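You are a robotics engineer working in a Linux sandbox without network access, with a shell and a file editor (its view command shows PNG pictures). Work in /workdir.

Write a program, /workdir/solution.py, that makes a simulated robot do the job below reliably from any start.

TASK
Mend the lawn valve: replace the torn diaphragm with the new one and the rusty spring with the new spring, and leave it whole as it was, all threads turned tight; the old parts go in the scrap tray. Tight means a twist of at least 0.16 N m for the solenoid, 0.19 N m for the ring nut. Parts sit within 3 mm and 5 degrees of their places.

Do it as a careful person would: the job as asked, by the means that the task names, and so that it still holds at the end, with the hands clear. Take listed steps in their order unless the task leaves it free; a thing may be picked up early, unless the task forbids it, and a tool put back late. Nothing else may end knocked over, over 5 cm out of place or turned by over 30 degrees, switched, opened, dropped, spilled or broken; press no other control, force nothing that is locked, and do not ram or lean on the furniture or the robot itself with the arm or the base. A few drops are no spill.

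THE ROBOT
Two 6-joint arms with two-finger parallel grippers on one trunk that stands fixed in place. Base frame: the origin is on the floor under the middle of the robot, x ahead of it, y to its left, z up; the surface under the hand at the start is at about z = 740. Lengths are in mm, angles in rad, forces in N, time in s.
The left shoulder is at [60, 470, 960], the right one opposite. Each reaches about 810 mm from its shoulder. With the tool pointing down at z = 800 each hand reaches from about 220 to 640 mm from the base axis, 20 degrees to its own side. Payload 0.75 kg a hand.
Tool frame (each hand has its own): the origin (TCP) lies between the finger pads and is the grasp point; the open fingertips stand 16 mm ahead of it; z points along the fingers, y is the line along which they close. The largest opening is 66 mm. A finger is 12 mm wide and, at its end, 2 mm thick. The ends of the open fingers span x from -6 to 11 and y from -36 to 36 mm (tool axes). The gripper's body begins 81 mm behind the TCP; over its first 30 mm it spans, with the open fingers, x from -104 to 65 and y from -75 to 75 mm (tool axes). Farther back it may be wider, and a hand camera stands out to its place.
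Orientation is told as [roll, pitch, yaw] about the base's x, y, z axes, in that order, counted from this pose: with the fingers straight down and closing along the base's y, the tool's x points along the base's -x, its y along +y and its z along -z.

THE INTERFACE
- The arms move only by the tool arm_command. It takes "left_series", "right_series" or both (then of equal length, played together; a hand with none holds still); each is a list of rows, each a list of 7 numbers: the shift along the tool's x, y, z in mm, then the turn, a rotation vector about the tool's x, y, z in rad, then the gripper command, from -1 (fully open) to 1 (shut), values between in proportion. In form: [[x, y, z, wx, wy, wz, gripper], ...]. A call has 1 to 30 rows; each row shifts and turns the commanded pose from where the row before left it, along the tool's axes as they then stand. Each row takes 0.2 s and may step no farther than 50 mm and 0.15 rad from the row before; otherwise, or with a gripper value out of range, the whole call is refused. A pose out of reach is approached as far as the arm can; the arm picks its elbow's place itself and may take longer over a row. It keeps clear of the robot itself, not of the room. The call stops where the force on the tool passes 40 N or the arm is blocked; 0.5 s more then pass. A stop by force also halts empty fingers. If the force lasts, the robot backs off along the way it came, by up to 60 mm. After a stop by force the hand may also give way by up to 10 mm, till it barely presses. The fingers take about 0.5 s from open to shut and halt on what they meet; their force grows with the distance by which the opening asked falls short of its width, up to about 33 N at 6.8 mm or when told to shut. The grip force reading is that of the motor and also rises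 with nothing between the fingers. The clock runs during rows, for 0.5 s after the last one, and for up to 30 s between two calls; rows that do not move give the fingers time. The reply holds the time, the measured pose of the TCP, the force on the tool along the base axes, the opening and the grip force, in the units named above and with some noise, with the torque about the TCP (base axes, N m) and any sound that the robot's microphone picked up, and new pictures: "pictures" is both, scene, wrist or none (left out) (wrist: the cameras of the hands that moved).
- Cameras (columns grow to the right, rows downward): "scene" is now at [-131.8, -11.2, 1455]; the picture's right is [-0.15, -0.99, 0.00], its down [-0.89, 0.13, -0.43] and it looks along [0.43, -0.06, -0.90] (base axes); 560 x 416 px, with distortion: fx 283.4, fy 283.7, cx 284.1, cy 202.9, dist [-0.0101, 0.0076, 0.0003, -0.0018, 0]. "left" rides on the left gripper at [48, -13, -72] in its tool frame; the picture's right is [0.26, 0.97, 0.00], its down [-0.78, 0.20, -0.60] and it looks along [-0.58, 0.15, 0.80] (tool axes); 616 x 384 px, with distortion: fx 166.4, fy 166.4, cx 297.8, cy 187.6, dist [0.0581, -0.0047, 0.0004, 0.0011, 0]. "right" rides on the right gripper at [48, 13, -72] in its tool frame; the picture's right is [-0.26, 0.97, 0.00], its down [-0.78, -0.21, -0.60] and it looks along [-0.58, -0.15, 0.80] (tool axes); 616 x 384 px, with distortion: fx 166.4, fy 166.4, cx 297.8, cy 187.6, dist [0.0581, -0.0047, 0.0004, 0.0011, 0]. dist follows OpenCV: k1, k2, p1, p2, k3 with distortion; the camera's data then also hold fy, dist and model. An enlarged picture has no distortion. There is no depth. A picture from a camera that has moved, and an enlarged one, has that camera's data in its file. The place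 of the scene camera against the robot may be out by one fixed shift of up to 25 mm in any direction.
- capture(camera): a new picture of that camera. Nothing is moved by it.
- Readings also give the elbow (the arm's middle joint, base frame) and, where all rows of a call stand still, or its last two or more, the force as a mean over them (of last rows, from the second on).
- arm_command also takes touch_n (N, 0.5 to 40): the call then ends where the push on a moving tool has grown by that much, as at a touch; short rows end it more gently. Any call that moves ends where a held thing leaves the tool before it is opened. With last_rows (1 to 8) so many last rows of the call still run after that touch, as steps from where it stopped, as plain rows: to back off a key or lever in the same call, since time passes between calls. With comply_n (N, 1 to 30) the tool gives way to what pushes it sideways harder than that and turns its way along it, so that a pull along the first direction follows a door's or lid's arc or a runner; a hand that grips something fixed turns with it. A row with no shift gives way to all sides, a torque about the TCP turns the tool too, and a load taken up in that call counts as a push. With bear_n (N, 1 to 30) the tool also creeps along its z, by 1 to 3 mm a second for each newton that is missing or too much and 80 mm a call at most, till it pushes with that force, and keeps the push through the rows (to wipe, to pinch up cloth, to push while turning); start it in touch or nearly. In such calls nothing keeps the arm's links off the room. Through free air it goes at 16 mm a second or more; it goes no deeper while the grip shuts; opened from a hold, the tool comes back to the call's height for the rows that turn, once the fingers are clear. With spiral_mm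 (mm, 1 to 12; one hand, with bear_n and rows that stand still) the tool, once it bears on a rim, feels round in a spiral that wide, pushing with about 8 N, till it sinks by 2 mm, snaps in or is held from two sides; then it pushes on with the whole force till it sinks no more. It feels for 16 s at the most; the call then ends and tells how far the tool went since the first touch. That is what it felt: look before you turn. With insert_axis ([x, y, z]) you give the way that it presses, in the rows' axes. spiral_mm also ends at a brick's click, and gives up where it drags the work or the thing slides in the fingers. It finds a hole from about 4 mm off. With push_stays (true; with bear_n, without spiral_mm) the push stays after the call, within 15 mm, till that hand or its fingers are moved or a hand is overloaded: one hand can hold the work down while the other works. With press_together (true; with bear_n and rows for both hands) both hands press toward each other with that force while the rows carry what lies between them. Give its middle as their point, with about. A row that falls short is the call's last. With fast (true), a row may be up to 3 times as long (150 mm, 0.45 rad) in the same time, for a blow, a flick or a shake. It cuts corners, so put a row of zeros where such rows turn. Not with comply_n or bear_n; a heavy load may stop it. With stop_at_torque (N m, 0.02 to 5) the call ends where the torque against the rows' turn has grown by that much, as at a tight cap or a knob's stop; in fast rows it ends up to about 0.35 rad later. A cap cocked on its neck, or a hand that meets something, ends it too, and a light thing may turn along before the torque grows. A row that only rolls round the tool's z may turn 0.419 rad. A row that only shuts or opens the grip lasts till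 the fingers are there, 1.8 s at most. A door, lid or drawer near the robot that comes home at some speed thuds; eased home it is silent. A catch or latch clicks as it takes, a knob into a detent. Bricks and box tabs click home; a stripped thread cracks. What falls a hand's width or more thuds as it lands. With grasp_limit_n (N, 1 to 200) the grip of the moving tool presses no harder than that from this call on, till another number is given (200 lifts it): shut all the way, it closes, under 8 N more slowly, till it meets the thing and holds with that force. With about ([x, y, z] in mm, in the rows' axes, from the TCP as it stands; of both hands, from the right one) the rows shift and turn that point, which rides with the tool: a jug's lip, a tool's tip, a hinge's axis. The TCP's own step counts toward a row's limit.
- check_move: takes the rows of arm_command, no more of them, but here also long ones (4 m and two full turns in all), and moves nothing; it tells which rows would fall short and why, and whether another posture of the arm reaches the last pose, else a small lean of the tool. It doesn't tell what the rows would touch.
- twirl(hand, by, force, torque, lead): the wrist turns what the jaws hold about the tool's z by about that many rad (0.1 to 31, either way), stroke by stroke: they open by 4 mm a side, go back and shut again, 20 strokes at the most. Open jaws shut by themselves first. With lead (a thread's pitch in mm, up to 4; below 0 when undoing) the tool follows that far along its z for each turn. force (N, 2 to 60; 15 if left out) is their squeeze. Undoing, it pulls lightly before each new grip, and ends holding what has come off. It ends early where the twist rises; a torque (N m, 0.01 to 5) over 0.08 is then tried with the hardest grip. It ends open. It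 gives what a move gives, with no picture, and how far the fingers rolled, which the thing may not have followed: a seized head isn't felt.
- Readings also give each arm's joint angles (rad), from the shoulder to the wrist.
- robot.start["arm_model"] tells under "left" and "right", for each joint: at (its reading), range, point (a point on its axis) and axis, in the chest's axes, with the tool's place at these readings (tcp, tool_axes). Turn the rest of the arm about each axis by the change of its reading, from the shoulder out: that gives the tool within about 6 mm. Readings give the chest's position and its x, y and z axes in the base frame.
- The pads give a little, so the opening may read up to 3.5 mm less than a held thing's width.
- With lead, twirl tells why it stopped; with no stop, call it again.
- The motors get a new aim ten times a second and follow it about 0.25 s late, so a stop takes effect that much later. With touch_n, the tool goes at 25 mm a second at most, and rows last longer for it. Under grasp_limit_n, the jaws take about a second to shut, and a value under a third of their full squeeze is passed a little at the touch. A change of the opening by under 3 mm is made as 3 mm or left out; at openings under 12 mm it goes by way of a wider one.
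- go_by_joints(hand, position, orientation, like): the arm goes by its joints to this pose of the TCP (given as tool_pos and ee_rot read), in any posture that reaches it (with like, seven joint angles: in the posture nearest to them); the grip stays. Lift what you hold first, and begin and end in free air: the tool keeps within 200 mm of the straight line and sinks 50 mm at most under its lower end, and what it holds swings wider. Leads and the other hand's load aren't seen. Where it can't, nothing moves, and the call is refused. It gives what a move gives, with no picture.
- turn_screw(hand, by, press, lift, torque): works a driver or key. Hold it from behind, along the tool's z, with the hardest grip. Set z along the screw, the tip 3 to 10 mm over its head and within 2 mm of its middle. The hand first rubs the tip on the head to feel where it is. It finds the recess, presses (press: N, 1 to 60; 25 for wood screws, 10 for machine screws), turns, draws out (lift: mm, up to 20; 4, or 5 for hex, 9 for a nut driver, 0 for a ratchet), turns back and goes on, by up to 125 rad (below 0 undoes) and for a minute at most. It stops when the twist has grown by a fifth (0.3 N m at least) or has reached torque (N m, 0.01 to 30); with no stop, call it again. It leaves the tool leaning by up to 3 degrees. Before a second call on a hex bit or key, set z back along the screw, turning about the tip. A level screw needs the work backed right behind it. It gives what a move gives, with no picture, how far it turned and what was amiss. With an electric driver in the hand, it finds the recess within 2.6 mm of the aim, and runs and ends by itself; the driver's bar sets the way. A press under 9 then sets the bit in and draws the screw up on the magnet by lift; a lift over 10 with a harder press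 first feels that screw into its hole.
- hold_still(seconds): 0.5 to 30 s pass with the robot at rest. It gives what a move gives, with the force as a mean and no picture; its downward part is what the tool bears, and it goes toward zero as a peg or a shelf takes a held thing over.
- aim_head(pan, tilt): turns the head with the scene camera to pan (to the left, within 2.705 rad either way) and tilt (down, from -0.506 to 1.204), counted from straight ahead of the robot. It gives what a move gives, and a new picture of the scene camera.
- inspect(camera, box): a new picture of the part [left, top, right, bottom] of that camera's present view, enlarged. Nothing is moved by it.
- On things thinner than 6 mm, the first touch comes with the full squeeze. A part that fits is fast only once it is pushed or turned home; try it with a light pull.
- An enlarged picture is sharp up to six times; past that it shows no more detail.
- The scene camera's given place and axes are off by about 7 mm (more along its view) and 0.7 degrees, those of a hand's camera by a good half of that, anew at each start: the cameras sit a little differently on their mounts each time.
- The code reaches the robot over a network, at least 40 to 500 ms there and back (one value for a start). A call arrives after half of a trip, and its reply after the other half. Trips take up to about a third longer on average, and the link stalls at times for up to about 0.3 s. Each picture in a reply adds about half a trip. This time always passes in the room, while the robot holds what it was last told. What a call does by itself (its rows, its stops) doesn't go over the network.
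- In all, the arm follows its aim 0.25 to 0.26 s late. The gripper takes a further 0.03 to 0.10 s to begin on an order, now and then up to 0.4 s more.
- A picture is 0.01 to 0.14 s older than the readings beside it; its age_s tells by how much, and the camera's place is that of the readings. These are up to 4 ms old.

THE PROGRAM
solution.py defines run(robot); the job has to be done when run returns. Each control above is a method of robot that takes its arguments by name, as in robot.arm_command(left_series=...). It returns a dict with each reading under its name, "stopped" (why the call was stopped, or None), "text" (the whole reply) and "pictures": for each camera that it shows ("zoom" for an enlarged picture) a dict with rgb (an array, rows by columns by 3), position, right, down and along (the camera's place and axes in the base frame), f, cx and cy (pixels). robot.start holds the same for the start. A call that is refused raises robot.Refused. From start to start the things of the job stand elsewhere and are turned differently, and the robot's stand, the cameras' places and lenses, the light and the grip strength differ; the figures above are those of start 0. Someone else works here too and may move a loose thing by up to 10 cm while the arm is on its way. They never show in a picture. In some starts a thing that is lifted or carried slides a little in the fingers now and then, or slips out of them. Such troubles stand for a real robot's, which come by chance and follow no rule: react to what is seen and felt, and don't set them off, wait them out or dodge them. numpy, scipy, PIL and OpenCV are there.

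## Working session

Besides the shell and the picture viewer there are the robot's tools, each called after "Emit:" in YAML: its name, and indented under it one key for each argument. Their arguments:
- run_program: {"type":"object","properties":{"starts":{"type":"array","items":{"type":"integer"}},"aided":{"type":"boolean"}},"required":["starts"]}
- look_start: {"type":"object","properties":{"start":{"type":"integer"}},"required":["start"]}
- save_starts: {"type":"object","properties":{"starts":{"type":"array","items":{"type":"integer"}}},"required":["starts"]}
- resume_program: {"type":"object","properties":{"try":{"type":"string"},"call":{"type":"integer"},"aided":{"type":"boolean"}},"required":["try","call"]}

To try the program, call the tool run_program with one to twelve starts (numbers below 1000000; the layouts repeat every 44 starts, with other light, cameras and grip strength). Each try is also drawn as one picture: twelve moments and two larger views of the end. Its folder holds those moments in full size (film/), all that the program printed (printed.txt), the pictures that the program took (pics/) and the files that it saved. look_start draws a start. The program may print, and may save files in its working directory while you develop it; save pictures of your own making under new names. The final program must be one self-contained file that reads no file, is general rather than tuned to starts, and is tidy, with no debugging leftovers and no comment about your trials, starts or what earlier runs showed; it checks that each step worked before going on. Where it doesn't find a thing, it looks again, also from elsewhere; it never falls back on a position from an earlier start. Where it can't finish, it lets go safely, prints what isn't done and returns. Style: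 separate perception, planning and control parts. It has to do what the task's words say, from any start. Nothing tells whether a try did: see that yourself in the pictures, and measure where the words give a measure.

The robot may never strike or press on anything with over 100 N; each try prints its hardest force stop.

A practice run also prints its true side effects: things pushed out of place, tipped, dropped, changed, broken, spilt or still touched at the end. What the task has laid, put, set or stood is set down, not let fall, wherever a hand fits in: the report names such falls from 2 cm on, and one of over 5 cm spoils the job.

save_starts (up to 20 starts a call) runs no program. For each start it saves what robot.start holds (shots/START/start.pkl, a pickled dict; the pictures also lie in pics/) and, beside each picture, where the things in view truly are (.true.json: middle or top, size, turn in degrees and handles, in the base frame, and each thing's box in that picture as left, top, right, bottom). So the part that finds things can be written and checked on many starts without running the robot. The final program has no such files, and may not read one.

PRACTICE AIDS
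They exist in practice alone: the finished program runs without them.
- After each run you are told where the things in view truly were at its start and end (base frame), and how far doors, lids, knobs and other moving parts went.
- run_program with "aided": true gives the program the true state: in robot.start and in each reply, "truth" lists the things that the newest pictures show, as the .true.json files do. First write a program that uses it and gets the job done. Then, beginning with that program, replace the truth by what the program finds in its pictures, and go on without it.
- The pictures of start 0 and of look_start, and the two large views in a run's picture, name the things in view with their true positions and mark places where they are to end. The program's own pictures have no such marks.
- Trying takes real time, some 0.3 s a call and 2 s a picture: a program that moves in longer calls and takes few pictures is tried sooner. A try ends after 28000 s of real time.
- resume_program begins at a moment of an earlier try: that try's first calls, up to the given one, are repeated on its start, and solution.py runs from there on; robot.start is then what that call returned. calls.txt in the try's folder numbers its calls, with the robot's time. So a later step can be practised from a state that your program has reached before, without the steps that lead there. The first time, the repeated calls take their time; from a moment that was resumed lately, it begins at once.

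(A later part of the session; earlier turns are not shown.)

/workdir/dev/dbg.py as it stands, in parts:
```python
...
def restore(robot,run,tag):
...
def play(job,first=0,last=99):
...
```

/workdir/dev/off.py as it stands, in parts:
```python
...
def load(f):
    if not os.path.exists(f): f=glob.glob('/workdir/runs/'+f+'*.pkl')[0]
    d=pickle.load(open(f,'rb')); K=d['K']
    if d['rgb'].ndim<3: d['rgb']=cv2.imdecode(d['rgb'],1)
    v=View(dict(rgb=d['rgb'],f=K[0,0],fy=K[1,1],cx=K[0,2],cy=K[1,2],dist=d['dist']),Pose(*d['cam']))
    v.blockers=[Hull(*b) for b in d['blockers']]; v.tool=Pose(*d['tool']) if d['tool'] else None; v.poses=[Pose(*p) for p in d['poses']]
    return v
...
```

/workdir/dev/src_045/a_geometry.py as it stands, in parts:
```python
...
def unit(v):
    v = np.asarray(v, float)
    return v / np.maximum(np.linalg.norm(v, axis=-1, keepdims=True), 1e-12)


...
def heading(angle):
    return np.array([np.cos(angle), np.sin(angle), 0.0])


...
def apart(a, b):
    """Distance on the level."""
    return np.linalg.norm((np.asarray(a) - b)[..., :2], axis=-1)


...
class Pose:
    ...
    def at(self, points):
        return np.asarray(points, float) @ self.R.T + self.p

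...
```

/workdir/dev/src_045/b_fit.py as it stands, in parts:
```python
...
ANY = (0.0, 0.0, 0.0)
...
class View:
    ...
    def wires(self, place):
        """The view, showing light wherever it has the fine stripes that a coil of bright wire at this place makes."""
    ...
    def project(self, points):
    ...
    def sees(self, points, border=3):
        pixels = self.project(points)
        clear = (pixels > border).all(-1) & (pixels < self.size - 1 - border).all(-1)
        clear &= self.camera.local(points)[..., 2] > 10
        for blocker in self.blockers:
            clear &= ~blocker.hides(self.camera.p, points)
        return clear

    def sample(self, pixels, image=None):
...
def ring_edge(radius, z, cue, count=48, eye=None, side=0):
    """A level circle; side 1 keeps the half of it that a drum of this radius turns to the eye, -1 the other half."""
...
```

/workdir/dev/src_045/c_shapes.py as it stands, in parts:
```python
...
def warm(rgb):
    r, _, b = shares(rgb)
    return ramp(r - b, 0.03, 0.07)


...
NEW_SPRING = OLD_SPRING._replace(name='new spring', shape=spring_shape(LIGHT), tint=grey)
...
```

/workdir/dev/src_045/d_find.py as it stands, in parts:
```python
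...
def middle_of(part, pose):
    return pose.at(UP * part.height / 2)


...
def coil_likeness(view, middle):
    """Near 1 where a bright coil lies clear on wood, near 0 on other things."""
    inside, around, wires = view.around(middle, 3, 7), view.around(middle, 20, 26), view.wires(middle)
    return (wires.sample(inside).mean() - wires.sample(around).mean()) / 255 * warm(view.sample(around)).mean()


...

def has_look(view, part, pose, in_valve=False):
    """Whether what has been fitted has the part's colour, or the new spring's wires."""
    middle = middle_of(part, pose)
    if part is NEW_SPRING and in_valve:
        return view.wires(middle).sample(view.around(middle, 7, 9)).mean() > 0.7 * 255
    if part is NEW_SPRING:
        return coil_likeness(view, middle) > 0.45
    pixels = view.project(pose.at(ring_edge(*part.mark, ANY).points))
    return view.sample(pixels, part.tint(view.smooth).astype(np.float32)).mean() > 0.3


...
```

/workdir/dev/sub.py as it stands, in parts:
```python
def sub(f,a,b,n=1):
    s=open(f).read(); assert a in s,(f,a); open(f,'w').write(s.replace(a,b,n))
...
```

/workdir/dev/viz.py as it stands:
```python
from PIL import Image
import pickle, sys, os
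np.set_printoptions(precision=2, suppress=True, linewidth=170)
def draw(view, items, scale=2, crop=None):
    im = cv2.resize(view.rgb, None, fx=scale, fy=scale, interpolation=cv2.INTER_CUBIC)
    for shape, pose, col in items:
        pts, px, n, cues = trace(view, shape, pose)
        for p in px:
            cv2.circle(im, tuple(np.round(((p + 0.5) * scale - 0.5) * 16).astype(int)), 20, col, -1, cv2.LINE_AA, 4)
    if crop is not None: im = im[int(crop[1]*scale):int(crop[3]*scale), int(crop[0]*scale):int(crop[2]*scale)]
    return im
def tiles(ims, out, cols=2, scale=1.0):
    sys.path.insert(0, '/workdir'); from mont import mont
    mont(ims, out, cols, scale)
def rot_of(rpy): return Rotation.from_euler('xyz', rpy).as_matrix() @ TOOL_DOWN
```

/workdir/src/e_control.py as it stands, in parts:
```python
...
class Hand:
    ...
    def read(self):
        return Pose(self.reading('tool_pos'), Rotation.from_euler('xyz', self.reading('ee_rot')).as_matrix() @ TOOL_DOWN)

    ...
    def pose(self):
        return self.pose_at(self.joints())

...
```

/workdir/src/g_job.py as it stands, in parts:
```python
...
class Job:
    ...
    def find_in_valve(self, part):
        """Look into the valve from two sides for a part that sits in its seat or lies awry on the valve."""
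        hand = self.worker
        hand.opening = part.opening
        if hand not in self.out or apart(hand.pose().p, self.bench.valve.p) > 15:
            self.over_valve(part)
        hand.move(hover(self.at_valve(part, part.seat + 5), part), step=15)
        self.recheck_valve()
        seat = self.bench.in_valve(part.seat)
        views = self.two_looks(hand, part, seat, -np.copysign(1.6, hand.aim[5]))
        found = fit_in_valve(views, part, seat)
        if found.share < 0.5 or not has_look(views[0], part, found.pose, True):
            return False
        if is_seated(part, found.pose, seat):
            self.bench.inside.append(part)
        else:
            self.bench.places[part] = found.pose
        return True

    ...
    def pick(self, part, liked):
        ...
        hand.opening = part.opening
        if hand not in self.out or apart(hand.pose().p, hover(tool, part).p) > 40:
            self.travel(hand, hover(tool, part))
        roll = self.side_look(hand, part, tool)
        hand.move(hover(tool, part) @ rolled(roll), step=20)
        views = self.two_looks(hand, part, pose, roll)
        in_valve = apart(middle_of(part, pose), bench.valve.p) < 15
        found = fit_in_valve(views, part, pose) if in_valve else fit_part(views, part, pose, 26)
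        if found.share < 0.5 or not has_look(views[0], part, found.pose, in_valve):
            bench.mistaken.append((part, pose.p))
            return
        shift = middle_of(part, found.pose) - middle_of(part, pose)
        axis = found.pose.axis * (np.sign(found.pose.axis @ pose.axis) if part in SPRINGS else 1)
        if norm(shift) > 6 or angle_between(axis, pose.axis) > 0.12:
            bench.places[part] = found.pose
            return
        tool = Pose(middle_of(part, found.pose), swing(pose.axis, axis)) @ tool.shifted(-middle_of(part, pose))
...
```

View /tmp/m.png

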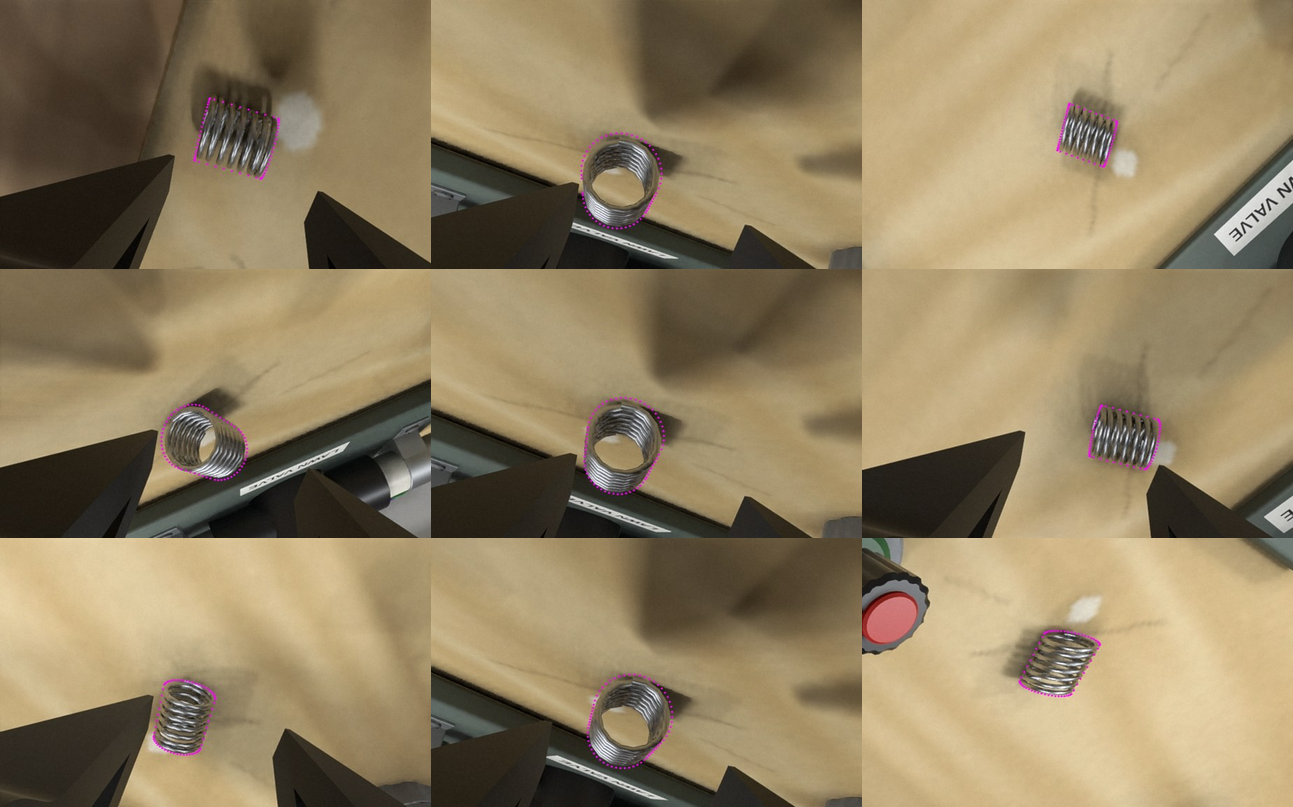

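```bash
cd /workdir && for s in 55 11 74 30 73; do echo == $s; grep -v plug runs/046_start$s/log.txt | awk '/step 7/{f=1} /step 8/{f=0} f' | cut -c1-190 | head -32; done
```

```text
== 55
[ 341  452] #### step 7 put in the new spring
[ 341  452] > pick new spring left
[ 342  452]  grasp left (array([398.5, 258. , 758.8]), 'tilt', array([-38.8,   1.5]), 'roll 2.6') cost 3.81 1 checks
[ 351  471]  fit_part new spring 2 [399.2 241.7 752.5] d [-0.3 -6.5  1.2] tilt [-86.  -21.3] share 0.79 128 T[400, 244, 750] y-168.0 t90
[ 351  471] > pick new spring left
[ 352  471]  grasp left (array([398.7, 251.7, 759.8]), 'tilt', array([-39.4,   3.2]), 'roll 2.6') cost 3.59 1 checks
[ 357  479]  fit_part new spring 2 [398.8 241.9 752.5] d [-0.4  0.2 -0. ] tilt [87.5 27. ] share 0.78 128 T[400, 244, 750] y-168.0 t90
[ 361  486]  gripped left [399.5 250.6 761.1] tilt [-39.7   0.5] w 18.9 22.2 F [ 1.8 -0.1 -0.4] M [0.02, 0.01, -0.02] lag [ -2 -16  -3   1   5   2] q6 1.19
[ 364  489]  fit_held new spring pinch [ 0.9  0.  11.1] d [ 1.2  0.  -0.1] lean -51.0 was -51.0 share 0.85 52 w 18.9 T[396, 242, 922] y-162.0 t89
[ 364  489] places new spring [[508, 188], [272, 148], [552, 468], [264, -32]]
[ 364  489] > set_down left  
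[ 369  501]  fit_held new spring pinch [ 0.8  0.3 11. ] d [-0.1  0.2 -0.2] lean -50.9 was -51.0 share 0.80 49 w 18.7 T[513, 187, 788] y-35.0 t177
[ 376  508]  lowered short 10.5 in 6 calls, off [ 2.4 -2. ]
[ 376  508]   left [512.1 194.1 763. ] tilt [-49.9  12.7] w 18.7 22.1 F [-8.4  1.8  3.8] M [-0.03, -0.06, 0.21] lag [ -4  -9 -13  -2   2  -1] q6 -2.17
[ 378  511] > pick new spring left
[ 379  511]  grasp left (array([511.5, 184.3, 765. ]), 'tilt', array([0., 0.]), 'roll -0.4') cost 0.05 1 checks
[ 384  517]  fit_part new spring 2 [512.3 189.3 752.5] d [ 1.9  3.3 -0. ] tilt [ 0.4 -0.4] share 0.84 128 T[511, 186, 752] y-35.0 t177
[ 392  528]  gripped left [512.5 188.8 763.9] tilt [ 0.7 -0.2] w 19.4 22.3 F [-2.3  1.2 -0.1] M [0.01, -0.06, 0.04] lag [  3 -20 -17  -1   1   1] q6 -0.42
[ 395  531]  fit_held new spring pinch [ 0.8 -0.1  9.8] d [ 0.3 -0.1 -0. ] lean 0.3 was 0.4 share 0.58 55 w 19.4 T[512, 187, 922] y-35.0 t180
[ 395  531] > insert new spring
[ 397  534]  plate [366.8  85.6 741. ] d [-0.4  0.5] yaw 51.2 share 1.00 94 T[364, 81, 775] y-130.0 t0
[ 398  534]  fit_held new spring pinch [ 0.8 -0.1  9.5] d [ 0.1 -0.  -0.3] lean -0.6 was 0.3 share 0.78 55 w 19.4 T[365, 82, 920] y-17.0 t179
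[ 400  537]  plate [367.   85.1 741. ] d [ 0.3 -0.5] yaw 51.2 share 1.00 78 T[364, 81, 775] y-130.0 t0
[ 410  548]  settle took 10
[ 420  558]  lowered short 0.6 in 10 calls, off [0.7 0.3]
[ 420  558]   left [368.3  85.2 827.2] tilt [-1.2 -0.2] w 19.4 22.1 F [-0.1 -0.3  4.9] M [0.07, 0.1, 0.01] lag [-2 -2 -7  3  2  3] q6 0.22
[ 422  561] > find_in_valve new spring
[ 424  562]  plate [367.1  85.  741. ] d [ 0.1 -0.1] yaw 51.2 share 1.00 75 T[364, 81, 775] y-130.0 t0
[ 427  565]  seated new spring miss [ 0.5  0.3 -1. ] t3 share 0.62 128 look True T[365, 81, 816] y-16.0 t180 T[364, 81, 775] y-130.0 t0
[ 427  565] === stash 8 at call 427
== 11
[ 341  399] #### step 7 put in the new spring
[ 341  399] > pick new spring left
[ 342  399]  grasp left (array([404.7, 249.2, 762. ]), 'tilt', array([-11.7,  39.3]), 'roll 0.9') cost 2.82 1 checks
[ 350  413]  fit_part new spring 2 [401.5 245.2 751.8] d [ 6.6 -1.1 -2.7] tilt [-86.8 -21.4] share 0.68 126 T[400, 244, 750] y-168.0 t90
[ 350  413] > pick new spring left
[ 351  413]  grasp left (array([401. , 255.2, 759. ]), 'tilt', array([-40.2,   3.1]), 'roll 2.6') cost 3.76 1 checks
[ 356  419]  fit_part new spring 2 [399.5 240.8 752.2] d [-2.1 -4.5  0.4] tilt [-87.4 -19.7] share 0.74 128 T[400, 244, 750] y-168.0 t90
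[ 365  430]  gripped left [398.6 250.9 759.6] tilt [-40.3   4.2] w 18.9 19.3 F [-2.1  0.1  1.6] M [0.09, -0.04, 0.13] lag [ -3 -16  -5  -2   2   0] q6 1.17
[ 368  432]  fit_held new spring pinch [ 1.3  0.2 10.5] d [-0.9  0.2 -0.7] lean -50.0 was -51.6 share 0.80 55 w 18.9 T[397, 242, 923] y-168.0 t90
[ 368  432] places new spring [[272, 144], [532, 504], [264, -32], [488, 212]]
[ 368  432] > set_down left  
[ 373  444]  fit_held new spring pinch [1.5 0.4 9.8] d [ 0.2  0.2 -0.7] lean -48.8 was -50.0 share 0.77 57 w 18.9 T[272, 143, 784] y-46.0 t178
[ 381  451]  lowered short 11.3 in 7 calls, off [ 1.1 -2.8]
[ 381  451]   left [275.8 147.5 763.9] tilt [-44.   23.7] w 18.9 19.6 F [3.2 1.3 6.1] M [0.01, 0.1, -0.15] lag [-9 -4 -1  0 -2  5] q6 -2.63
[ 383  454] > pick new spring left
[ 384  454]  grasp left (array([273.1, 139.2, 765.2]), 'tilt', array([0., 0.]), 'roll -0.6') cost 0.08 1 checks
[ 389  459]  fit_part new spring 2 [275.2 145.2 752.2] d [ 2.   4.  -0.4] tilt [0.1 0.6] share 0.78 128 T[273, 141, 752] y-47.0 t179
[ 396  468]  gripped left [275.4 141.2 763.6] tilt [-0.9  0.5] w 19.2 22.5 F [ 2.  -2.9 -0.5] M [0.05, 0.0, -0.05] lag [  0 -20 -12   0  11  -3] q6 -0.58
[ 399  471]  fit_held new spring pinch [ 3.8 -0.3  9.7] d [-0.3 -0.3 -0.1] lean -1.2 was -0.9 share 0.56 55 w 19.2 T[271, 142, 919] y-48.0 t180
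[ 399  471] > insert new spring
[ 401  474]  plate [366.5  84.5 741.2] d [-0.5  0.3] yaw 51.4 share 1.00 95 T[364, 81, 775] y-130.0 t0
[ 402  474]  fit_held new spring pinch [ 3.9 -0.3  9.9] d [ 0.  -0.   0.1] lean -1.1 was -1.2 share 0.69 54 w 18.9 T[365, 81, 918] y3.0 t179
[ 404  476]  plate [366.6  84.  741.2] d [ 0.1 -0.4] yaw 51.3 share 1.00 76 T[364, 81, 775] y-130.0 t0
[ 414  485]  settle took 10
[ 422  492]  lowered short 0.3 in 8 calls, off [0.3 0.7]
[ 422  492]   left [370.2  82.9 827.4] tilt [-1.3 -0.1] w 18.9 21.9 F [-1.4 -0.7  5.3] M [0.13, 0.09, 0.08] lag [ 1 -4 -3  4 -7  2] q6 0.23
[ 424  495] > find_in_valve new spring
[ 426  496]  plate [366.6  84.3 741.2] d [0.1 0.3] yaw 51.3 share 1.00 72 T[364, 81, 775] y-130.0 t0
[ 429  498]  seated new spring miss [ 0.9  0.  -0.7] t3 share 0.70 128 look True T[365, 81, 816] y4.0 t180 T[364, 81, 775] y-130.0 t0
[ 429  498] === stash 8 at call 429
== 74
[ 372  581] #### step 7 put in the new spring
[ 372  581] > pick new spring left
[ 373  581]  grasp left (array([366.9, 388.5, 760.4]), 'tilt', array([13.7, 34.8]), 'roll -0.1') cost 3.40 1 checks
[ 381  596]  fit_part new spring 2 [358.2 393.  749. ] d [ 0.4  1.  -3.9] tilt [-27.1 -86. ] share 0.73 128 T[357, 394, 750] y71.0 t90
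[ 392  611]  settle took 10
[ 393  614]  gripped left [367.6 390.6 755.4] tilt [11.4 36.5] w 19.4 19.7 F [ 0.4 -0.4  0. ] M [0.0, -0.1, 0.01] lag [ -1 -21  -3  -1   1   2] q6 -0.02
[ 396  617]  fit_held new spring pinch [ 2.6  0.1 10.3] d [0.2 0.1 0.1] lean -51.1 was -51.5 share 0.68 59 w 19.4 T[356, 395, 924] y72.0 t90
[ 396  617] places new spring [[352, 64], [540, 232], [608, 596], [308, 572]]
[ 396  617] > set_down left  
[ 400  626]  fit_held new spring pinch [ 3.3 -0.7 10. ] d [ 0.6 -0.9 -0.3] lean -50.5 was -51.1 share 0.44 55 w 19.4 T[358, 66, 789] y18.0 t179
[ 410  639]  lowered short 5.9 in 9 calls, off [ 2.6 -4.4]
[ 410  639]   left [347.9  59.8 758.5] tilt [ -0.7 -52.2] w 19.4 19.5 F [-2.9  6.   3.7] M [-0.03, -0.05, 0.0] lag [  2  -4 -14   6   2   8] q6 2.37
[ 412  643] > pick new spring left
[ 413  643]  grasp left (array([355.7,  57.8, 764.3]), 'tilt', array([0., 0.]), 'roll -0.1') cost 0.01 1 checks
[ 419  657]  fit_part new spring 2 [360.8  58.3 751.5] d [ 6.2 -1.2 -0.3] tilt [ 0.4 -0.1] share 0.82 128 T[362, 61, 751] y19.0 t180
[ 419  657] > pick new spring left
[ 420  657]  grasp left (array([362. ,  56.6, 764. ]), 'tilt', array([ 0.4, -0.1]), 'roll 0.0') cost 0.01 1 checks
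[ 425  666]  fit_part new spring 2 [360.8  58.2 751. ] d [ 0.  -0.1 -0.5] tilt [ 0.4 -0.1] share 0.80 128 T[362, 61, 751] y19.0 t180
[ 432  678]  gripped left [362.5  57.2 762.3] tilt [ 0.3 -0.4] w 18.8 20.2 F [-0.7  1.3  0.4] M [-0.06, -0.01, -0.06] lag [ -4 -19 -10   0  -2  10] q6 0.03
[ 435  682]  fit_held new spring pinch [ 2.  -0.   9.4] d [ 0.2 -0.  -0.4] lean -1.0 was -0.2 share 0.91 53 w 18.8 T[361, 63, 921] y19.0 t179
[ 435  682] > insert new spring
[ 437  687]  plate [487.2 121.1 740.3] d [ 0.2 -0.5] yaw 149.3 share 1.00 94 T[488, 124, 775] y-32.0 t0
[ 438  687]  fit_held new spring pinch [ 2.1 -0.   9.2] d [ 0.1 -0.  -0.1] lean -1.2 was -1.0 share 0.85 54 w 18.8 T[488, 125, 919] y-49.0 t179
[ 440  690]  plate [487.1 121.3 740.3] d [-0.1  0.3] yaw 149.5 share 1.00 80 T[488, 124, 775] y-32.0 t0
[ 451  705]  lowered short 0.8 in 10 calls, off [-0.3  0.1]
[ 451  705]   left [485.8 119.7 826.3] tilt [-0.8  0.5] w 18.8 19.6 F [-1.3  2.5  5.7] M [0.04, -0.12, 0.03] lag [ -5 -14   8  -1 -12  -3] q6 -1.43
[ 453  708] > find_in_valve new spring
[ 455  710]  plate [487.2 121.1 740.3] d [ 0.1 -0.2] yaw 149.4 share 1.00 76 T[488, 124, 775] y-32.0 t0
[ 458  714]  seated new spring miss [-0.6 -0.6 -0.3] t5 share 0.77 128 look True T[487, 124, 816] y-50.0 t180 T[488, 124, 775] y-32.0 t0
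[ 458  714] === stash 8 at call 458
== 30
[ 399  498] #### step 7 put in the new spring
[ 399  498] > pick new spring left
[ 400  498]  grasp left (array([360.8, 384.8, 760.9]), 'tilt', array([13.1, 33.2]), 'roll -0.1') cost 3.47 1 checks
[ 408  510]  fit_part new spring 2 [357.3 393.  749.1] d [ 5.5  4.7 -4. ] tilt [-27.2 -86.9] share 0.77 128 T[357, 394, 750] y71.0 t90
[ 408  510] > pick new spring left
[ 409  510]  grasp left (array([366.6, 390.1, 756.7]), 'tilt', array([11.2, 35.6]), 'roll -0.0') cost 3.93 1 checks
[ 414  517]  fit_part new spring 2 [357.7 393.3 748.5] d [ 0.4  0.3 -0.6] tilt [-25.6 -85.9] share 0.80 128 T[357, 394, 750] y71.0 t90
[ 420  526]  gripped left [366.9 391.1 755. ] tilt [11.3 37.2] w 19.2 22.3 F [ 1.  -0.1  0.3] M [0.03, 0.12, -0.01] lag [ -1 -19  -8   2   4   0] q6 -0.01
[ 423  529]  fit_held new spring pinch [ 1.7  0.2 10.1] d [-0.4  0.2 -0. ] lean -50.7 was -51.5 share 0.80 56 w 19.2 T[356, 395, 927] y73.0 t90
[ 423  529] places new spring [[404, 32], [540, 232], [604, 600], [508, 660]]
[ 423  529] > set_down left  
[ 427  536]  fit_held new spring pinch [1.8 0.6 9.9] d [ 0.1  0.4 -0.1] lean -50.4 was -50.7 share 0.60 53 w 19.2 T[409, 39, 785] y18.0 t178
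[ 437  546]  lowered short 5.8 in 9 calls, off [ 2.3 -2.5]
[ 437  546]   left [399.4  29.2 758.2] tilt [  0.1 -51.5] w 19.2 22.1 F [-2.   3.7  3.6] M [0.08, 0.01, 0.05] lag [  3 -10 -17  -5   1  -7] q6 2.15
[ 439  549] > pick new spring left
[ 440  549]  grasp left (array([407.7,  28.1, 764.8]), 'tilt', array([0., 0.]), 'roll 0.1') cost 0.02 1 checks
[ 446  560]  fit_part new spring 2 [412.2  29.1 750.9] d [ 5.9 -0.4 -1.4] tilt [-0.5  0.2] share 0.76 128 T[413, 32, 752] y18.0 t179
[ 446  560] > pick new spring left
[ 447  560]  grasp left (array([413.6,  27.7, 763.4]), 'tilt', array([-0.5,  0.2]), 'roll 0.1') cost 0.02 1 checks
[ 452  568]  fit_part new spring 2 [412.1  28.7 751.2] d [-0.1 -0.3  0.3] tilt [-0.6 -0. ] share 0.79 128 T[413, 32, 752] y18.0 t179
[ 462  581]  gripped left [413.4  28.6 762.4] tilt [-0.8  0. ] w 18.9 22.1 F [-2.9  3.5  0.9] M [-0.09, -0.02, -0.07] lag [ -1 -24 -16   2   2   5] q6 0.08
[ 465  584]  fit_held new spring pinch [ 2.  -0.2  9.5] d [ 0.9 -0.2 -0.1] lean -0.8 was -0.1 share 0.87 53 w 18.9 T[411, 34, 923] y19.0 t180
[ 465  584] > insert new spring
[ 467  588]  plate [487.2 121.8 740.8] d [0.1 0.5] yaw 149.6 share 0.99 95 T[488, 124, 775] y-32.0 t0
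[ 468  588]  fit_held new spring pinch [ 2.  -0.1  9.3] d [ 0.1  0.1 -0.3] lean -1.4 was -0.8 share 0.72 53 w 18.9 T[489, 124, 924] y-54.0 t180
[ 470  591]  plate [487.2 121.4 740.8] d [ 0.  -0.4] yaw 149.6 share 1.00 72 T[488, 124, 775] y-32.0 t0
[ 477  598]  lowered short 0.7 in 6 calls, off [0.1 0.6]
[ 477  598]   left [486.6 120.2 826.8] tilt [-0.6  1.6] w 18.9 22.2 F [ 0.7 -0.6  2.9] M [0.09, 0.0, 0.04] lag [ 2 -8 -9 -1  4 -6] q6 -1.43
[ 479  601] > find_in_valve new spring
[ 481  602]  plate [486.9 121.5 740.8] d [-0.3  0.2] yaw 149.6 share 1.00 70 T[488, 124, 775] y-32.0 t0
[ 484  604]  seated new spring miss [-0.  -0.8 -1.9] t4 share 0.71 128 look True T[488, 124, 815] y-54.0 t179 T[488, 124, 775] y-32.0 t0
[ 484  604] === stash 8 at call 484
== 73
[ 444  570] #### step 7 put in the new spring
[ 444  570] > pick new spring left
[ 445  570]  grasp left (array([366.3, 384.6, 764. ]), 'tilt', array([  9.8, -17.6]), 'roll 0.8') cost 2.65 1 checks
[ 453  584]  fit_part new spring 2 [375.8 376.6 754.6] d [ 6.7 -9.5  2.4] tilt [0.4 0.1] share 0.73 116 T[372, 393, 751] y-10.0 t0
[ 453  584] > pick new spring left
[ 454  584]  grasp left (array([377.7, 375.8, 767.1]), 'tilt', array([0.4, 0.1]), 'roll -0.1') cost 0.02 1 checks
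[ 460  597]  fit_part new spring 2 [377.4 388.9 753.1] d [ 1.6 12.2 -1.5] tilt [ 0.2 -0.4] share 0.78 128 T[372, 393, 751] y-10.0 t0
[ 460  597] > pick new spring left
[ 461  597]  grasp left (array([379.1, 388.1, 765.6]), 'tilt', array([ 0.2, -0.4]), 'roll -0.1') cost 0.02 1 checks
[ 466  605]  fit_part new spring 2 [375.5 390.  753.5] d [-1.9  1.1  0.4] tilt [ 1.1 -0.3] share 0.80 128 T[372, 393, 751] y-10.0 t0
[ 470  612]  gripped left [375.7 389.8 765.8] tilt [1.5 0.2] w 18.8 21.3 F [-2.1  1.7  0.3] M [-0.03, -0.1, -0.05] lag [ -3 -16  -9  -1  -1   1] q6 -0.03
[ 473  615]  fit_held new spring pinch [ 1.2 -0.1 10.8] d [ 1.  -0.1  0. ] lean 0.5 was 0.5 share 0.73 52 w 18.8 T[368, 390, 915] y-12.0 t0
[ 473  615] > insert new spring
[ 475  619]  plate [438.5  49.8 740.2] d [-0.5 -0.6] yaw 91.7 share 1.00 85 T[435, 56, 775] y-81.0 t0
[ 476  619]  fit_held new spring pinch [ 1.5 -0.3 10.7] d [ 0.3 -0.2 -0.1] lean 0.8 was 0.5 share 0.67 51 w 18.8 T[433, 54, 914] y11.0 t2
[ 478  622]  plate [439.4  50.7 740.2] d [0.9 0.9] yaw 91.8 share 1.00 60 T[435, 56, 775] y-81.0 t0
[ 491  636]  lowered short 14.0 in 7 calls, off [ 0.9 -1.2]
[ 491  636]   left [441.8  50.  840.9] tilt [-0.8  0.5] w 18.6 21.4 F [ 3.2 -4.6 -1.2] M [-0.09, 0.0, 0.06] lag [  6 -34 -12   1   6  -2] q6 0.90
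[ 495  639]  plate [438.3  51.1 740.2] d [-1.1  0.4] yaw 91.7 share 1.00 99 T[435, 56, 775] y-81.0 t0
[ 496  639]  fit_held new spring pinch [ 1.5 -0.3 10.5] d [ 0.  -0.  -0.2] lean 0.3 was 0.8 share 0.76 50 w 18.6 T[439, 55, 920] y10.0 t3
[ 498  642]  plate [438.3  50.5 740.2] d [-0.  -0.6] yaw 91.8 share 1.00 60 T[435, 56, 775] y-81.0 t0
[ 508  653]  settle took 10
[ 523  668]  lowered short 0.9 in 15 calls, off [ 0.7 -0.2]
[ 523  668]   left [439.4  50.7 827.5] tilt [-0.6  0.6] w 18.6 21.5 F [1.1 0.1 6. ] M [0.25, 0.03, 0.08] lag [ -4 -18 -11  -5  -6   0] q6 0.90
[ 525  671] > find_in_valve new spring
[ 527  673]  plate [438.5  50.4 740.2] d [ 0.2 -0.1] yaw 91.7 share 1.00 61 T[435, 56, 775] y-81.0 t0
[ 530  675]  seated new spring miss [-0.4 -1.3 -1.1] t4 share 0.78 128 look True T[435, 55, 816] y10.0 t0 T[435, 56, 775] y-81.0 t0
[ 530  675] === stash 8 at call 530
```

```bash
cd /workdir && cat dev/off.py; cat dev/t_lying.py; cat dev/sub.py; cat build.sh
```

```text
import glob,pickle,sys,os
exec(''.join(open(f).read() for f in sorted(glob.glob('/workdir/src/*.py'))))
exec(open('/workdir/dev/viz.py').read())
def load(f):
    if not os.path.exists(f): f=glob.glob('/workdir/runs/'+f+'*.pkl')[0]
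    d=pickle.load(open(f,'rb')); K=d['K']
    if d['rgb'].ndim<3: d['rgb']=cv2.imdecode(d['rgb'],1)
    v=View(dict(rgb=d['rgb'],f=K[0,0],fy=K[1,1],cx=K[0,2],cy=K[1,2],dist=d['dist']),Pose(*d['cam']))
    v.blockers=[Hull(*b) for b in d['blockers']]; v.tool=Pose(*d['tool']) if d['tool'] else None; v.poses=[Pose(*p) for p in d['poses']]
    return v
def ring_scan(views,poses,rs,zs,top=12,side=0):
    S=np.zeros((len(rs),len(zs)))
    for v,P in zip(views,poses):
        for i,r in enumerate(rs):
            for j,z in enumerate(zs):
                pts,px,n,c=trace(v,lambda eye: ring_edge(r,z,ANY,72,eye,side),P)
                if len(px)<8: continue
                d=np.linalg.norm(v.sample(px+0.8*n)-v.sample(px-0.8*n),axis=1); S[i,j]+=np.mean(np.tanh(d/25))/len(views)
    from scipy.ndimage import maximum_filter
    pk=np.argwhere((S==maximum_filter(S,5))); pk=sorted(pk,key=lambda k:-S[tuple(k)])[:top]
    return [(round(float(rs[i]),2),round(float(zs[j]),2),round(float(S[i,j]),2)) for i,j in pk]
exec(open('/workdir/dev/off.py').read())
exec(open('/workdir/dev/dbg.py').read().split('def snapshot')[0].split('_call=Link.call')[0]); exec('def snapshot'+open('/workdir/dev/dbg.py').read().split('def snapshot')[1])
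class FR:
    class Refused(Exception): pass
    def check_move(self,**k): return {'every row is in reach':1}
def offline(run,tag):
    st=pickle.load(open(f'/workdir/runs/{run}/stash_{tag}.pkl','rb')); r=FR(); r.start=st['start']
    job=restore(r,run,tag)
    for h in job.hands: h.aim=h.joints()
    return job
if __name__=='__main__':
    np.set_printoptions(precision=2,suppress=True)
    job=offline('045_start68',7); h=job.hands[0]; b=job.bench; print(h.chain.limits)
    R=turn(np.radians([-51.7,-74,0])); pose=Pose(np.array([538.7,315,749.5])-R[:,2]*11.5,R); b.places[NEW_SPRING]=pose
    for c,t in grasps(h,b,NEW_SPRING,pose):
        print('%.2f'%c,t.axis,'roll %.2f'%wrap(t.yaw-h.down(t.p).yaw),h.joints_for(t),h.joints_for(Pose(at_height(t.p,930),t.R)),h.can_take(Pose(at_height(t.p,930),t.R),hover(t,NEW_SPRING),t))
def sub(f,a,b,n=1):
    s=open(f).read(); assert a in s,(f,a); open(f,'w').write(s.replace(a,b,n))
def between(f,a,b,new):
    s=open(f).read(); i=s.index(a); j=s.index(b,i) if b else len(s); open(f,'w').write(s[:i]+new+s[j:])
A,B,C,D,E,F,G=['/workdir/src/'+n for n in ('a_geometry.py','b_fit.py','c_shapes.py','d_find.py','e_control.py','f_plan.py','g_job.py')]
DBGF='/workdir/dev/dbg.py'
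#!/bin/bash
cd /workdir; cat src/*.py dev/dbg.py "$@" > solution.py; python3 -m py_compile solution.py
```

```bash
cd /workdir && cat > dev/t_coil.py <<'EOF'
exec(open('/workdir/dev/off.py').read())
import re
rows=[]
for d in sorted(glob.glob('/workdir/runs/04[3456]_start*')):
    seen={}
    for l in open(d+'/log.txt'):
        m=re.match(r'\[\s*(\d+)\s+\d+\]\s*fit_part new spring (\d) \[(.*?)\] d .*share ([\d.]+) (\d+) T\[(.*?)\] y\S+ t(\d+)',l)
        if not m: continue
        n=int(m[1]); k=seen.get(n,0); seen[n]=k+int(m[2])
        f=f'{d}/z_{n:04d}_new_spring{k}.pkl'
        if not os.path.exists(f): continue
        p=np.array(m[3].split(),float); t=np.array(m[6].split(','),float)
        v=load(f); pose=v.poses[0]; mid=middle_of(NEW_SPRING,pose)
        w=v.wires(mid)
        sight=unit(mid-v.camera.p)
        wall=np.vstack([pose.at(ring_edge(7.5,z,ANY,16).points) for z in (6,11.5,17)])
        ok=v.sees(wall)
        a=w.sample(v.project(wall[ok])).mean()/255 if ok.any() else 0
        around=v.around(mid,20,26)
        ar=w.sample(around).mean()/255; wm=warm(v.sample(around)).mean()
        rows.append((os.path.basename(d),n,int(m[2]),apart(p,t),float(m[4]),int(m[5]),np.degrees(np.arccos(abs(sight@pose.axis))),coil_likeness(v,mid),a,ar,wm,v.tool is None))
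pickle.dump(rows,open('/tmp/coil.pkl','wb'))
pos=[r for r in rows if r[3]<22]; neg=[r for r in rows if r[3]>=22]
print(len(pos),len(neg))
print('POS worst old'); 
for r in sorted(pos,key=lambda r:r[7])[:25]: print(r[0],r[1],r[2],'d%.0f sh%.2f n%d ang%.0f old%.2f wall%.2f ar%.2f warm%.2f'%r[3:11],r[11],'new %.2f'%((r[8]-r[9])*r[10]))
print('POS worst new'); 
for r in sorted(pos,key=lambda r:(r[8]-r[9])*r[10])[:12]: print(r[0],r[1],r[2],'d%.0f sh%.2f n%d ang%.0f old%.2f wall%.2f ar%.2f warm%.2f'%r[3:11],r[11],'new %.2f'%((r[8]-r[9])*r[10]))
print('NEG best new')
for r in sorted(neg,key=lambda r:-(r[8]-r[9])*r[10])[:12]: print(r[0],r[1],r[2],'d%.0f sh%.2f n%d ang%.0f old%.2f wall%.2f ar%.2f warm%.2f'%r[3:11],r[11],'new %.2f'%((r[8]-r[9])*r[10]))
print('NEG best wall')
for r in sorted(neg,key=lambda r:-r[8])[:12]: print(r[0],r[1],r[2],'d%.0f sh%.2f n%d ang%.0f old%.2f wall%.2f ar%.2f warm%.2f'%r[3:11],r[11],'new %.2f'%((r[8]-r[9])*r[10]))
EOF
time python3 dev/t_coil.py
```

```text
214 670
POS worst old
046_start24 1218 1 d3 sh0.75 n64 ang18 old0.18 wall0.97 ar0.28 warm0.75 False new 0.52
046_start24 987 1 d4 sh0.84 n64 ang18 old0.19 wall0.98 ar0.28 warm0.77 False new 0.54
046_start24 706 1 d2 sh0.83 n64 ang20 old0.19 wall0.98 ar0.28 warm0.76 False new 0.54
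046_start68 1015 1 d4 sh0.70 n64 ang16 old0.21 wall0.95 ar0.23 warm0.78 False new 0.56
046_start68 584 1 d4 sh0.72 n64 ang17 old0.22 wall0.97 ar0.24 warm0.77 False new 0.56
046_start24 419 1 d4 sh0.69 n61 ang18 old0.22 wall0.97 ar0.25 warm0.78 False new 0.56
046_start24 454 2 d6 sh0.55 n128 ang25 old0.23 wall0.93 ar0.29 warm0.62 False new 0.39
046_start68 463 1 d4 sh0.78 n64 ang17 old0.23 wall0.98 ar0.23 warm0.78 False new 0.59
044_start62 40 1 d10 sh0.50 n64 ang86 old0.24 wall0.25 ar0.02 warm0.97 True new 0.22
046_start68 646 2 d6 sh0.61 n128 ang25 old0.28 wall0.94 ar0.24 warm0.70 False new 0.49
043_start45 40 1 d3 sh0.70 n64 ang87 old0.30 wall0.29 ar0.05 warm1.00 True new 0.24
046_start68 894 2 d8 sh0.52 n128 ang25 old0.30 wall0.95 ar0.23 warm0.67 False new 0.47
046_start68 770 2 d7 sh0.52 n128 ang28 old0.31 wall0.93 ar0.24 warm0.68 False new 0.47
046_start24 877 2 d7 sh0.61 n128 ang28 old0.31 wall0.94 ar0.27 warm0.68 False new 0.46
046_start68 525 2 d7 sh0.53 n128 ang25 old0.31 wall0.94 ar0.23 warm0.67 False new 0.48
046_start68 708 2 d7 sh0.53 n128 ang26 old0.31 wall0.96 ar0.23 warm0.67 False new 0.49
046_start68 956 2 d10 sh0.55 n124 ang89 old0.31 wall0.75 ar0.26 warm0.70 False new 0.35
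046_start68 390 1 d4 sh0.65 n60 ang16 old0.32 wall0.99 ar0.19 warm0.83 False new 0.67
046_start68 832 2 d7 sh0.52 n128 ang27 old0.35 wall0.95 ar0.22 warm0.72 False new 0.52
043_start71 40 1 d3 sh0.50 n64 ang52 old0.35 wall0.26 ar0.00 warm1.00 True new 0.26
045_start61 47 1 d6 sh0.80 n64 ang31 old0.40 wall0.30 ar0.00 warm1.00 True new 0.30
045_start76 42 1 d2 sh0.67 n64 ang41 old0.40 wall0.36 ar0.01 warm1.00 True new 0.35
046_start68 404 2 d7 sh0.62 n128 ang31 old0.41 wall0.92 ar0.23 warm0.69 False new 0.47
045_start82 42 1 d7 sh0.58 n64 ang42 old0.42 wall0.41 ar0.01 warm1.00 True new 0.40
045_start85 47 1 d5 sh0.59 n64 ang37 old0.44 wall0.37 ar0.02 warm1.00 True new 0.35
POS worst new
044_start62 40 1 d10 sh0.50 n64 ang86 old0.24 wall0.25 ar0.02 warm0.97 True new 0.22
043_start45 40 1 d3 sh0.70 n64 ang87 old0.30 wall0.29 ar0.05 warm1.00 True new 0.24
043_start71 40 1 d3 sh0.50 n64 ang52 old0.35 wall0.26 ar0.00 warm1.00 True new 0.26
045_start61 47 1 d6 sh0.80 n64 ang31 old0.40 wall0.30 ar0.00 warm1.00 True new 0.30
044_start58 40 1 d2 sh0.61 n64 ang51 old0.45 wall0.35 ar0.00 warm1.00 True new 0.34
046_start68 956 2 d10 sh0.55 n124 ang89 old0.31 wall0.75 ar0.26 warm0.70 False new 0.35
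045_start85 47 1 d5 sh0.59 n64 ang37 old0.44 wall0.37 ar0.02 warm1.00 True new 0.35
045_start76 42 1 d2 sh0.67 n64 ang41 old0.40 wall0.36 ar0.01 warm1.00 True new 0.35
044_start69 40 1 d3 sh0.61 n64 ang33 old0.48 wall0.37 ar0.00 warm1.00 True new 0.36
046_start24 454 2 d6 sh0.55 n128 ang25 old0.23 wall0.93 ar0.29 warm0.62 False new 0.39
045_start82 42 1 d7 sh0.58 n64 ang42 old0.42 wall0.41 ar0.01 warm1.00 True new 0.40
044_start64 40 1 d7 sh0.78 n64 ang20 old0.48 wall0.42 ar0.01 warm1.00 True new 0.41
NEG best new
046_start24 1206 1 d34 sh0.69 n64 ang43 old0.78 wall0.80 ar0.01 warm0.98 False new 0.77
046_start24 975 1 d34 sh0.72 n64 ang42 old0.75 wall0.78 ar0.01 warm0.98 False new 0.75
046_start24 862 1 d34 sh0.69 n64 ang41 old0.77 wall0.76 ar0.01 warm0.98 False new 0.74
046_start24 694 1 d34 sh0.67 n64 ang43 old0.74 wall0.75 ar0.01 warm0.98 False new 0.72
046_start24 1163 1 d506 sh0.78 n64 ang82 old0.44 wall0.77 ar0.11 warm0.83 False new 0.54
046_start24 652 1 d503 sh0.81 n64 ang82 old0.45 wall0.76 ar0.12 warm0.82 False new 0.53
046_start24 820 1 d506 sh0.72 n64 ang82 old0.44 wall0.77 ar0.12 warm0.81 False new 0.52
046_start24 612 1 d524 sh0.63 n35 ang73 old0.57 wall0.63 ar0.06 warm0.88 False new 0.50
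046_start24 1099 1 d282 sh0.52 n64 ang84 old0.50 wall0.67 ar0.16 warm0.94 False new 0.48
046_start24 596 2 d270 sh0.48 n81 ang62 old0.18 wall0.84 ar0.31 warm0.90 False new 0.47
046_start24 481 1 d284 sh0.58 n64 ang80 old0.60 wall0.60 ar0.17 warm0.97 True new 0.43
046_start24 553 1 d315 sh0.56 n64 ang59 old0.51 wall0.56 ar0.13 warm0.96 True new 0.41
NEG best wall
046_start24 596 2 d270 sh0.48 n81 ang62 old0.18 wall0.84 ar0.31 warm0.90 False new 0.47
046_start24 1206 1 d34 sh0.69 n64 ang43 old0.78 wall0.80 ar0.01 warm0.98 False new 0.77
046_start24 975 1 d34 sh0.72 n64 ang42 old0.75 wall0.78 ar0.01 warm0.98 False new 0.75
046_start24 471 1 d148 sh0.47 n64 ang89 old0.18 wall0.77 ar0.31 warm0.54 False new 0.25
046_start24 1043 2 d176 sh0.43 n128 ang31 old0.34 wall0.77 ar0.28 warm0.65 False new 0.31
046_start24 1163 1 d506 sh0.78 n64 ang82 old0.44 wall0.77 ar0.11 warm0.83 False new 0.54
046_start24 820 1 d506 sh0.72 n64 ang82 old0.44 wall0.77 ar0.12 warm0.81 False new 0.52
046_start24 862 1 d34 sh0.69 n64 ang41 old0.77 wall0.76 ar0.01 warm0.98 False new 0.74
046_start24 645 1 d181 sh0.47 n64 ang70 old0.22 wall0.76 ar0.30 warm0.52 False new 0.24
046_start24 652 1 d503 sh0.81 n64 ang82 old0.45 wall0.76 ar0.12 warm0.82 False new 0.53
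046_start24 694 1 d34 sh0.67 n64 ang43 old0.74 wall0.75 ar0.01 warm0.98 False new 0.72
046_start24 763 2 d176 sh0.40 n117 ang30 old0.32 wall0.75 ar0.31 warm0.65 False new 0.29
real	0m21.194s
user	0m20.211s
sys	0m0.612s
```

```bash
cd /workdir && cat > dev/t_coil.py <<'EOF'
exec(open('/workdir/dev/off.py').read())
import re
rows=[]
for d in sorted(glob.glob('/workdir/runs/04[3456]_start*')):
    seen={}; prev=''
    for l in open(d+'/log.txt'):
        m=re.match(r'\[\s*(\d+)\s+\d+\](\s*)fit_part new spring (\d) \[(.*?)\] d .*share ([\d.]+) (\d+) T\[(.*?)\] y\S+ t(\d+)',l)
        if not m: continue
        n=int(m[1]); k=seen.get(n,0); seen[n]=k+int(m[3])
        f=f'{d}/z_{n:04d}_new_spring{k}.pkl'
        if not os.path.exists(f): continue
        p=np.array(m[4].split(),float); t=np.array(m[7].split(','),float)
        v=load(f); pose=v.poses[0]; mid=middle_of(NEW_SPRING,pose)
        w=v.wires(mid)
        sight=unit(mid-v.camera.p)
        a=[w.sample(v.around(mid,*r)).mean()/255 for r in ((3,7),(7,9))]
        ring = np.array([v.camera.R @ heading(x) for x in np.arange(24) * np.pi / 12]); pts=mid+np.vstack([20*ring,26*ring]); ok=v.sees(pts)
        if not ok.any(): continue
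        around=v.project(pts[ok])
        ar=w.sample(around).mean()/255; wm=warm(v.sample(around)).mean()
        rows.append((os.path.basename(d),n,len(m[2])>1,apart(p,t),float(m[5]),int(m[6]),np.degrees(np.arccos(abs(sight@pose.axis))),coil_likeness(v,mid),*a,ar,wm,(max(a)-ar)*wm))
def show(r): print(r[0],r[1],'d%.0f sh%.2f n%d ang%.0f old%.2f in%.2f ring%.2f ar%.2f warm%.2f new%.2f'%r[3:])
for close in (True,False):
    pos=[r for r in rows if r[3]<(22 if close else 36) and r[2]==close]; neg=[r for r in rows if r[3]>=36 and r[2]==close and (r[4]>.35 and r[5]>=50)]
    print('close',close,len(pos),len(neg))
    print('POS worst new'); 
    for r in sorted(pos,key=lambda r:r[-1])[:8]: show(r)
    if close:
        print('POS worst ring')
        for r in sorted(pos,key=lambda r:r[9])[:5]: show(r)
    print('NEG best new')
    for r in sorted(neg,key=lambda r:-r[-1])[:9]: show(r)
EOF
time python3 dev/t_coil.py
```

```text
close True 145 6
POS worst new
046_start68 956 d10 sh0.55 n124 ang89 old0.31 in0.71 ring0.81 ar0.26 warm0.69 new0.38
046_start24 454 d6 sh0.55 n128 ang25 old0.23 in0.66 ring0.93 ar0.30 warm0.62 new0.39
046_start68 404 d7 sh0.62 n128 ang31 old0.41 in0.82 ring0.92 ar0.26 warm0.66 new0.43
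046_start24 877 d7 sh0.61 n128 ang28 old0.31 in0.72 ring0.93 ar0.26 warm0.68 new0.45
046_start68 646 d6 sh0.61 n128 ang25 old0.28 in0.64 ring0.93 ar0.25 warm0.68 new0.46
046_start68 894 d8 sh0.52 n128 ang25 old0.30 in0.69 ring0.93 ar0.24 warm0.68 new0.47
046_start68 708 d7 sh0.53 n128 ang26 old0.31 in0.70 ring0.94 ar0.24 warm0.67 new0.48
046_start68 525 d7 sh0.53 n128 ang25 old0.31 in0.69 ring0.93 ar0.23 warm0.68 new0.48
POS worst ring
046_start24 1215 d9 sh0.72 n64 ang61 old0.81 in0.87 ring0.69 ar0.02 warm1.00 new0.85
046_start68 956 d10 sh0.55 n124 ang89 old0.31 in0.71 ring0.81 ar0.26 warm0.69 new0.38
046_start24 703 d6 sh0.65 n68 ang58 old0.90 in0.94 ring0.82 ar0.02 warm1.00 new0.92
045_start85 409 d2 sh0.78 n128 ang21 old0.54 in0.55 ring0.85 ar0.02 warm1.00 new0.83
046_start65 388 d0 sh0.74 n128 ang21 old0.77 in0.81 ring0.85 ar0.04 warm1.00 new0.82
NEG best new
046_start24 489 d284 sh0.46 n122 ang47 old0.34 in0.56 ring0.52 ar0.20 warm0.93 new0.33
046_start24 1043 d176 sh0.43 n128 ang31 old0.34 in0.80 ring0.78 ar0.30 warm0.62 new0.32
046_start24 561 d322 sh0.41 n126 ang85 old0.24 in0.37 ring0.42 ar0.11 warm0.99 new0.31
046_start24 763 d176 sh0.40 n117 ang30 old0.32 in0.80 ring0.76 ar0.37 warm0.56 new0.24
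046_start24 525 d319 sh0.39 n122 ang83 old0.06 in0.17 ring0.28 ar0.10 warm1.00 new0.17
046_start24 596 d270 sh0.48 n81 ang62 old0.18 in0.52 ring0.52 ar0.40 warm0.79 new0.09
close False 73 451
POS worst new
044_start62 40 d10 sh0.50 n64 ang86 old0.24 in0.27 ring0.25 ar0.02 warm0.97 new0.24
043_start45 40 d3 sh0.70 n64 ang87 old0.30 in0.35 ring0.27 ar0.05 warm1.00 new0.30
043_start71 40 d3 sh0.50 n64 ang52 old0.35 in0.36 ring0.24 ar0.00 warm1.00 new0.35
045_start61 47 d6 sh0.80 n64 ang31 old0.40 in0.40 ring0.24 ar0.00 warm1.00 new0.40
045_start76 42 d2 sh0.67 n64 ang41 old0.40 in0.41 ring0.32 ar0.01 warm1.00 new0.40
045_start82 42 d7 sh0.58 n64 ang42 old0.42 in0.44 ring0.44 ar0.01 warm1.00 new0.43
045_start85 47 d5 sh0.59 n64 ang37 old0.44 in0.47 ring0.40 ar0.02 warm1.00 new0.44
044_start58 40 d2 sh0.61 n64 ang51 old0.45 in0.45 ring0.34 ar0.00 warm1.00 new0.45
NEG best new
046_start24 481 d284 sh0.58 n64 ang80 old0.60 in0.78 ring0.51 ar0.17 warm0.97 new0.60
046_start24 588 d283 sh0.56 n64 ang87 old0.59 in0.77 ring0.50 ar0.16 warm0.96 new0.59
046_start24 1163 d506 sh0.78 n64 ang82 old0.44 in0.65 ring0.79 ar0.11 warm0.83 new0.56
046_start24 652 d503 sh0.81 n64 ang82 old0.45 in0.66 ring0.80 ar0.12 warm0.82 new0.56
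046_start24 820 d506 sh0.72 n64 ang82 old0.44 in0.67 ring0.78 ar0.12 warm0.81 new0.53
046_start24 553 d315 sh0.56 n64 ang59 old0.51 in0.67 ring0.46 ar0.13 warm0.96 new0.51
046_start24 517 d315 sh0.58 n64 ang60 old0.51 in0.66 ring0.46 ar0.13 warm0.96 new0.51
046_start24 1099 d282 sh0.52 n64 ang84 old0.50 in0.69 ring0.63 ar0.16 warm0.94 new0.50
046_start24 1035 d174 sh0.41 n64 ang24 old0.49 in0.88 ring0.76 ar0.21 warm0.73 new0.49
real	0m20.307s
user	0m19.926s
sys	0m0.451s
```

```bash
cd /workdir && cat > /tmp/e.py <<'EOF'
exec(open('/workdir/dev/sub.py').read())
sub(D,'''def has_look(view, part, pose, in_valve=False):''','''def has_look(view, part, pose, close=False):''')
sub(D,'''    if part is NEW_SPRING and in_valve:
        return view.wires''','''    if part is NEW_SPRING and close:
        return view.wires''')
sub(G,'''not has_look(views[0], part, found.pose, in_valve):''','''not has_look(views[0], part, found.pose, True):''')
EOF
python3 /tmp/e.py && cat > dev/r3.py <<'EOF'
def run(robot):
    job=restore(robot,'046_start68',7); play(job,7,7)
EOF
./build.sh dev/r3.py; grep -n "stash 7" runs/046_start68/log.txt; sed -n 345,350p runs/046_start68/calls.txt | cut -c1-150
```

```text
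117:[ 347  418] === stash 7 at call 347
345 416.6 s inspect
346 418.4 s arm_command
347 418.6 s inspect
348 419.0 s check_move
349 420.4 s arm_command
350 421.3 s go_by_joints
```

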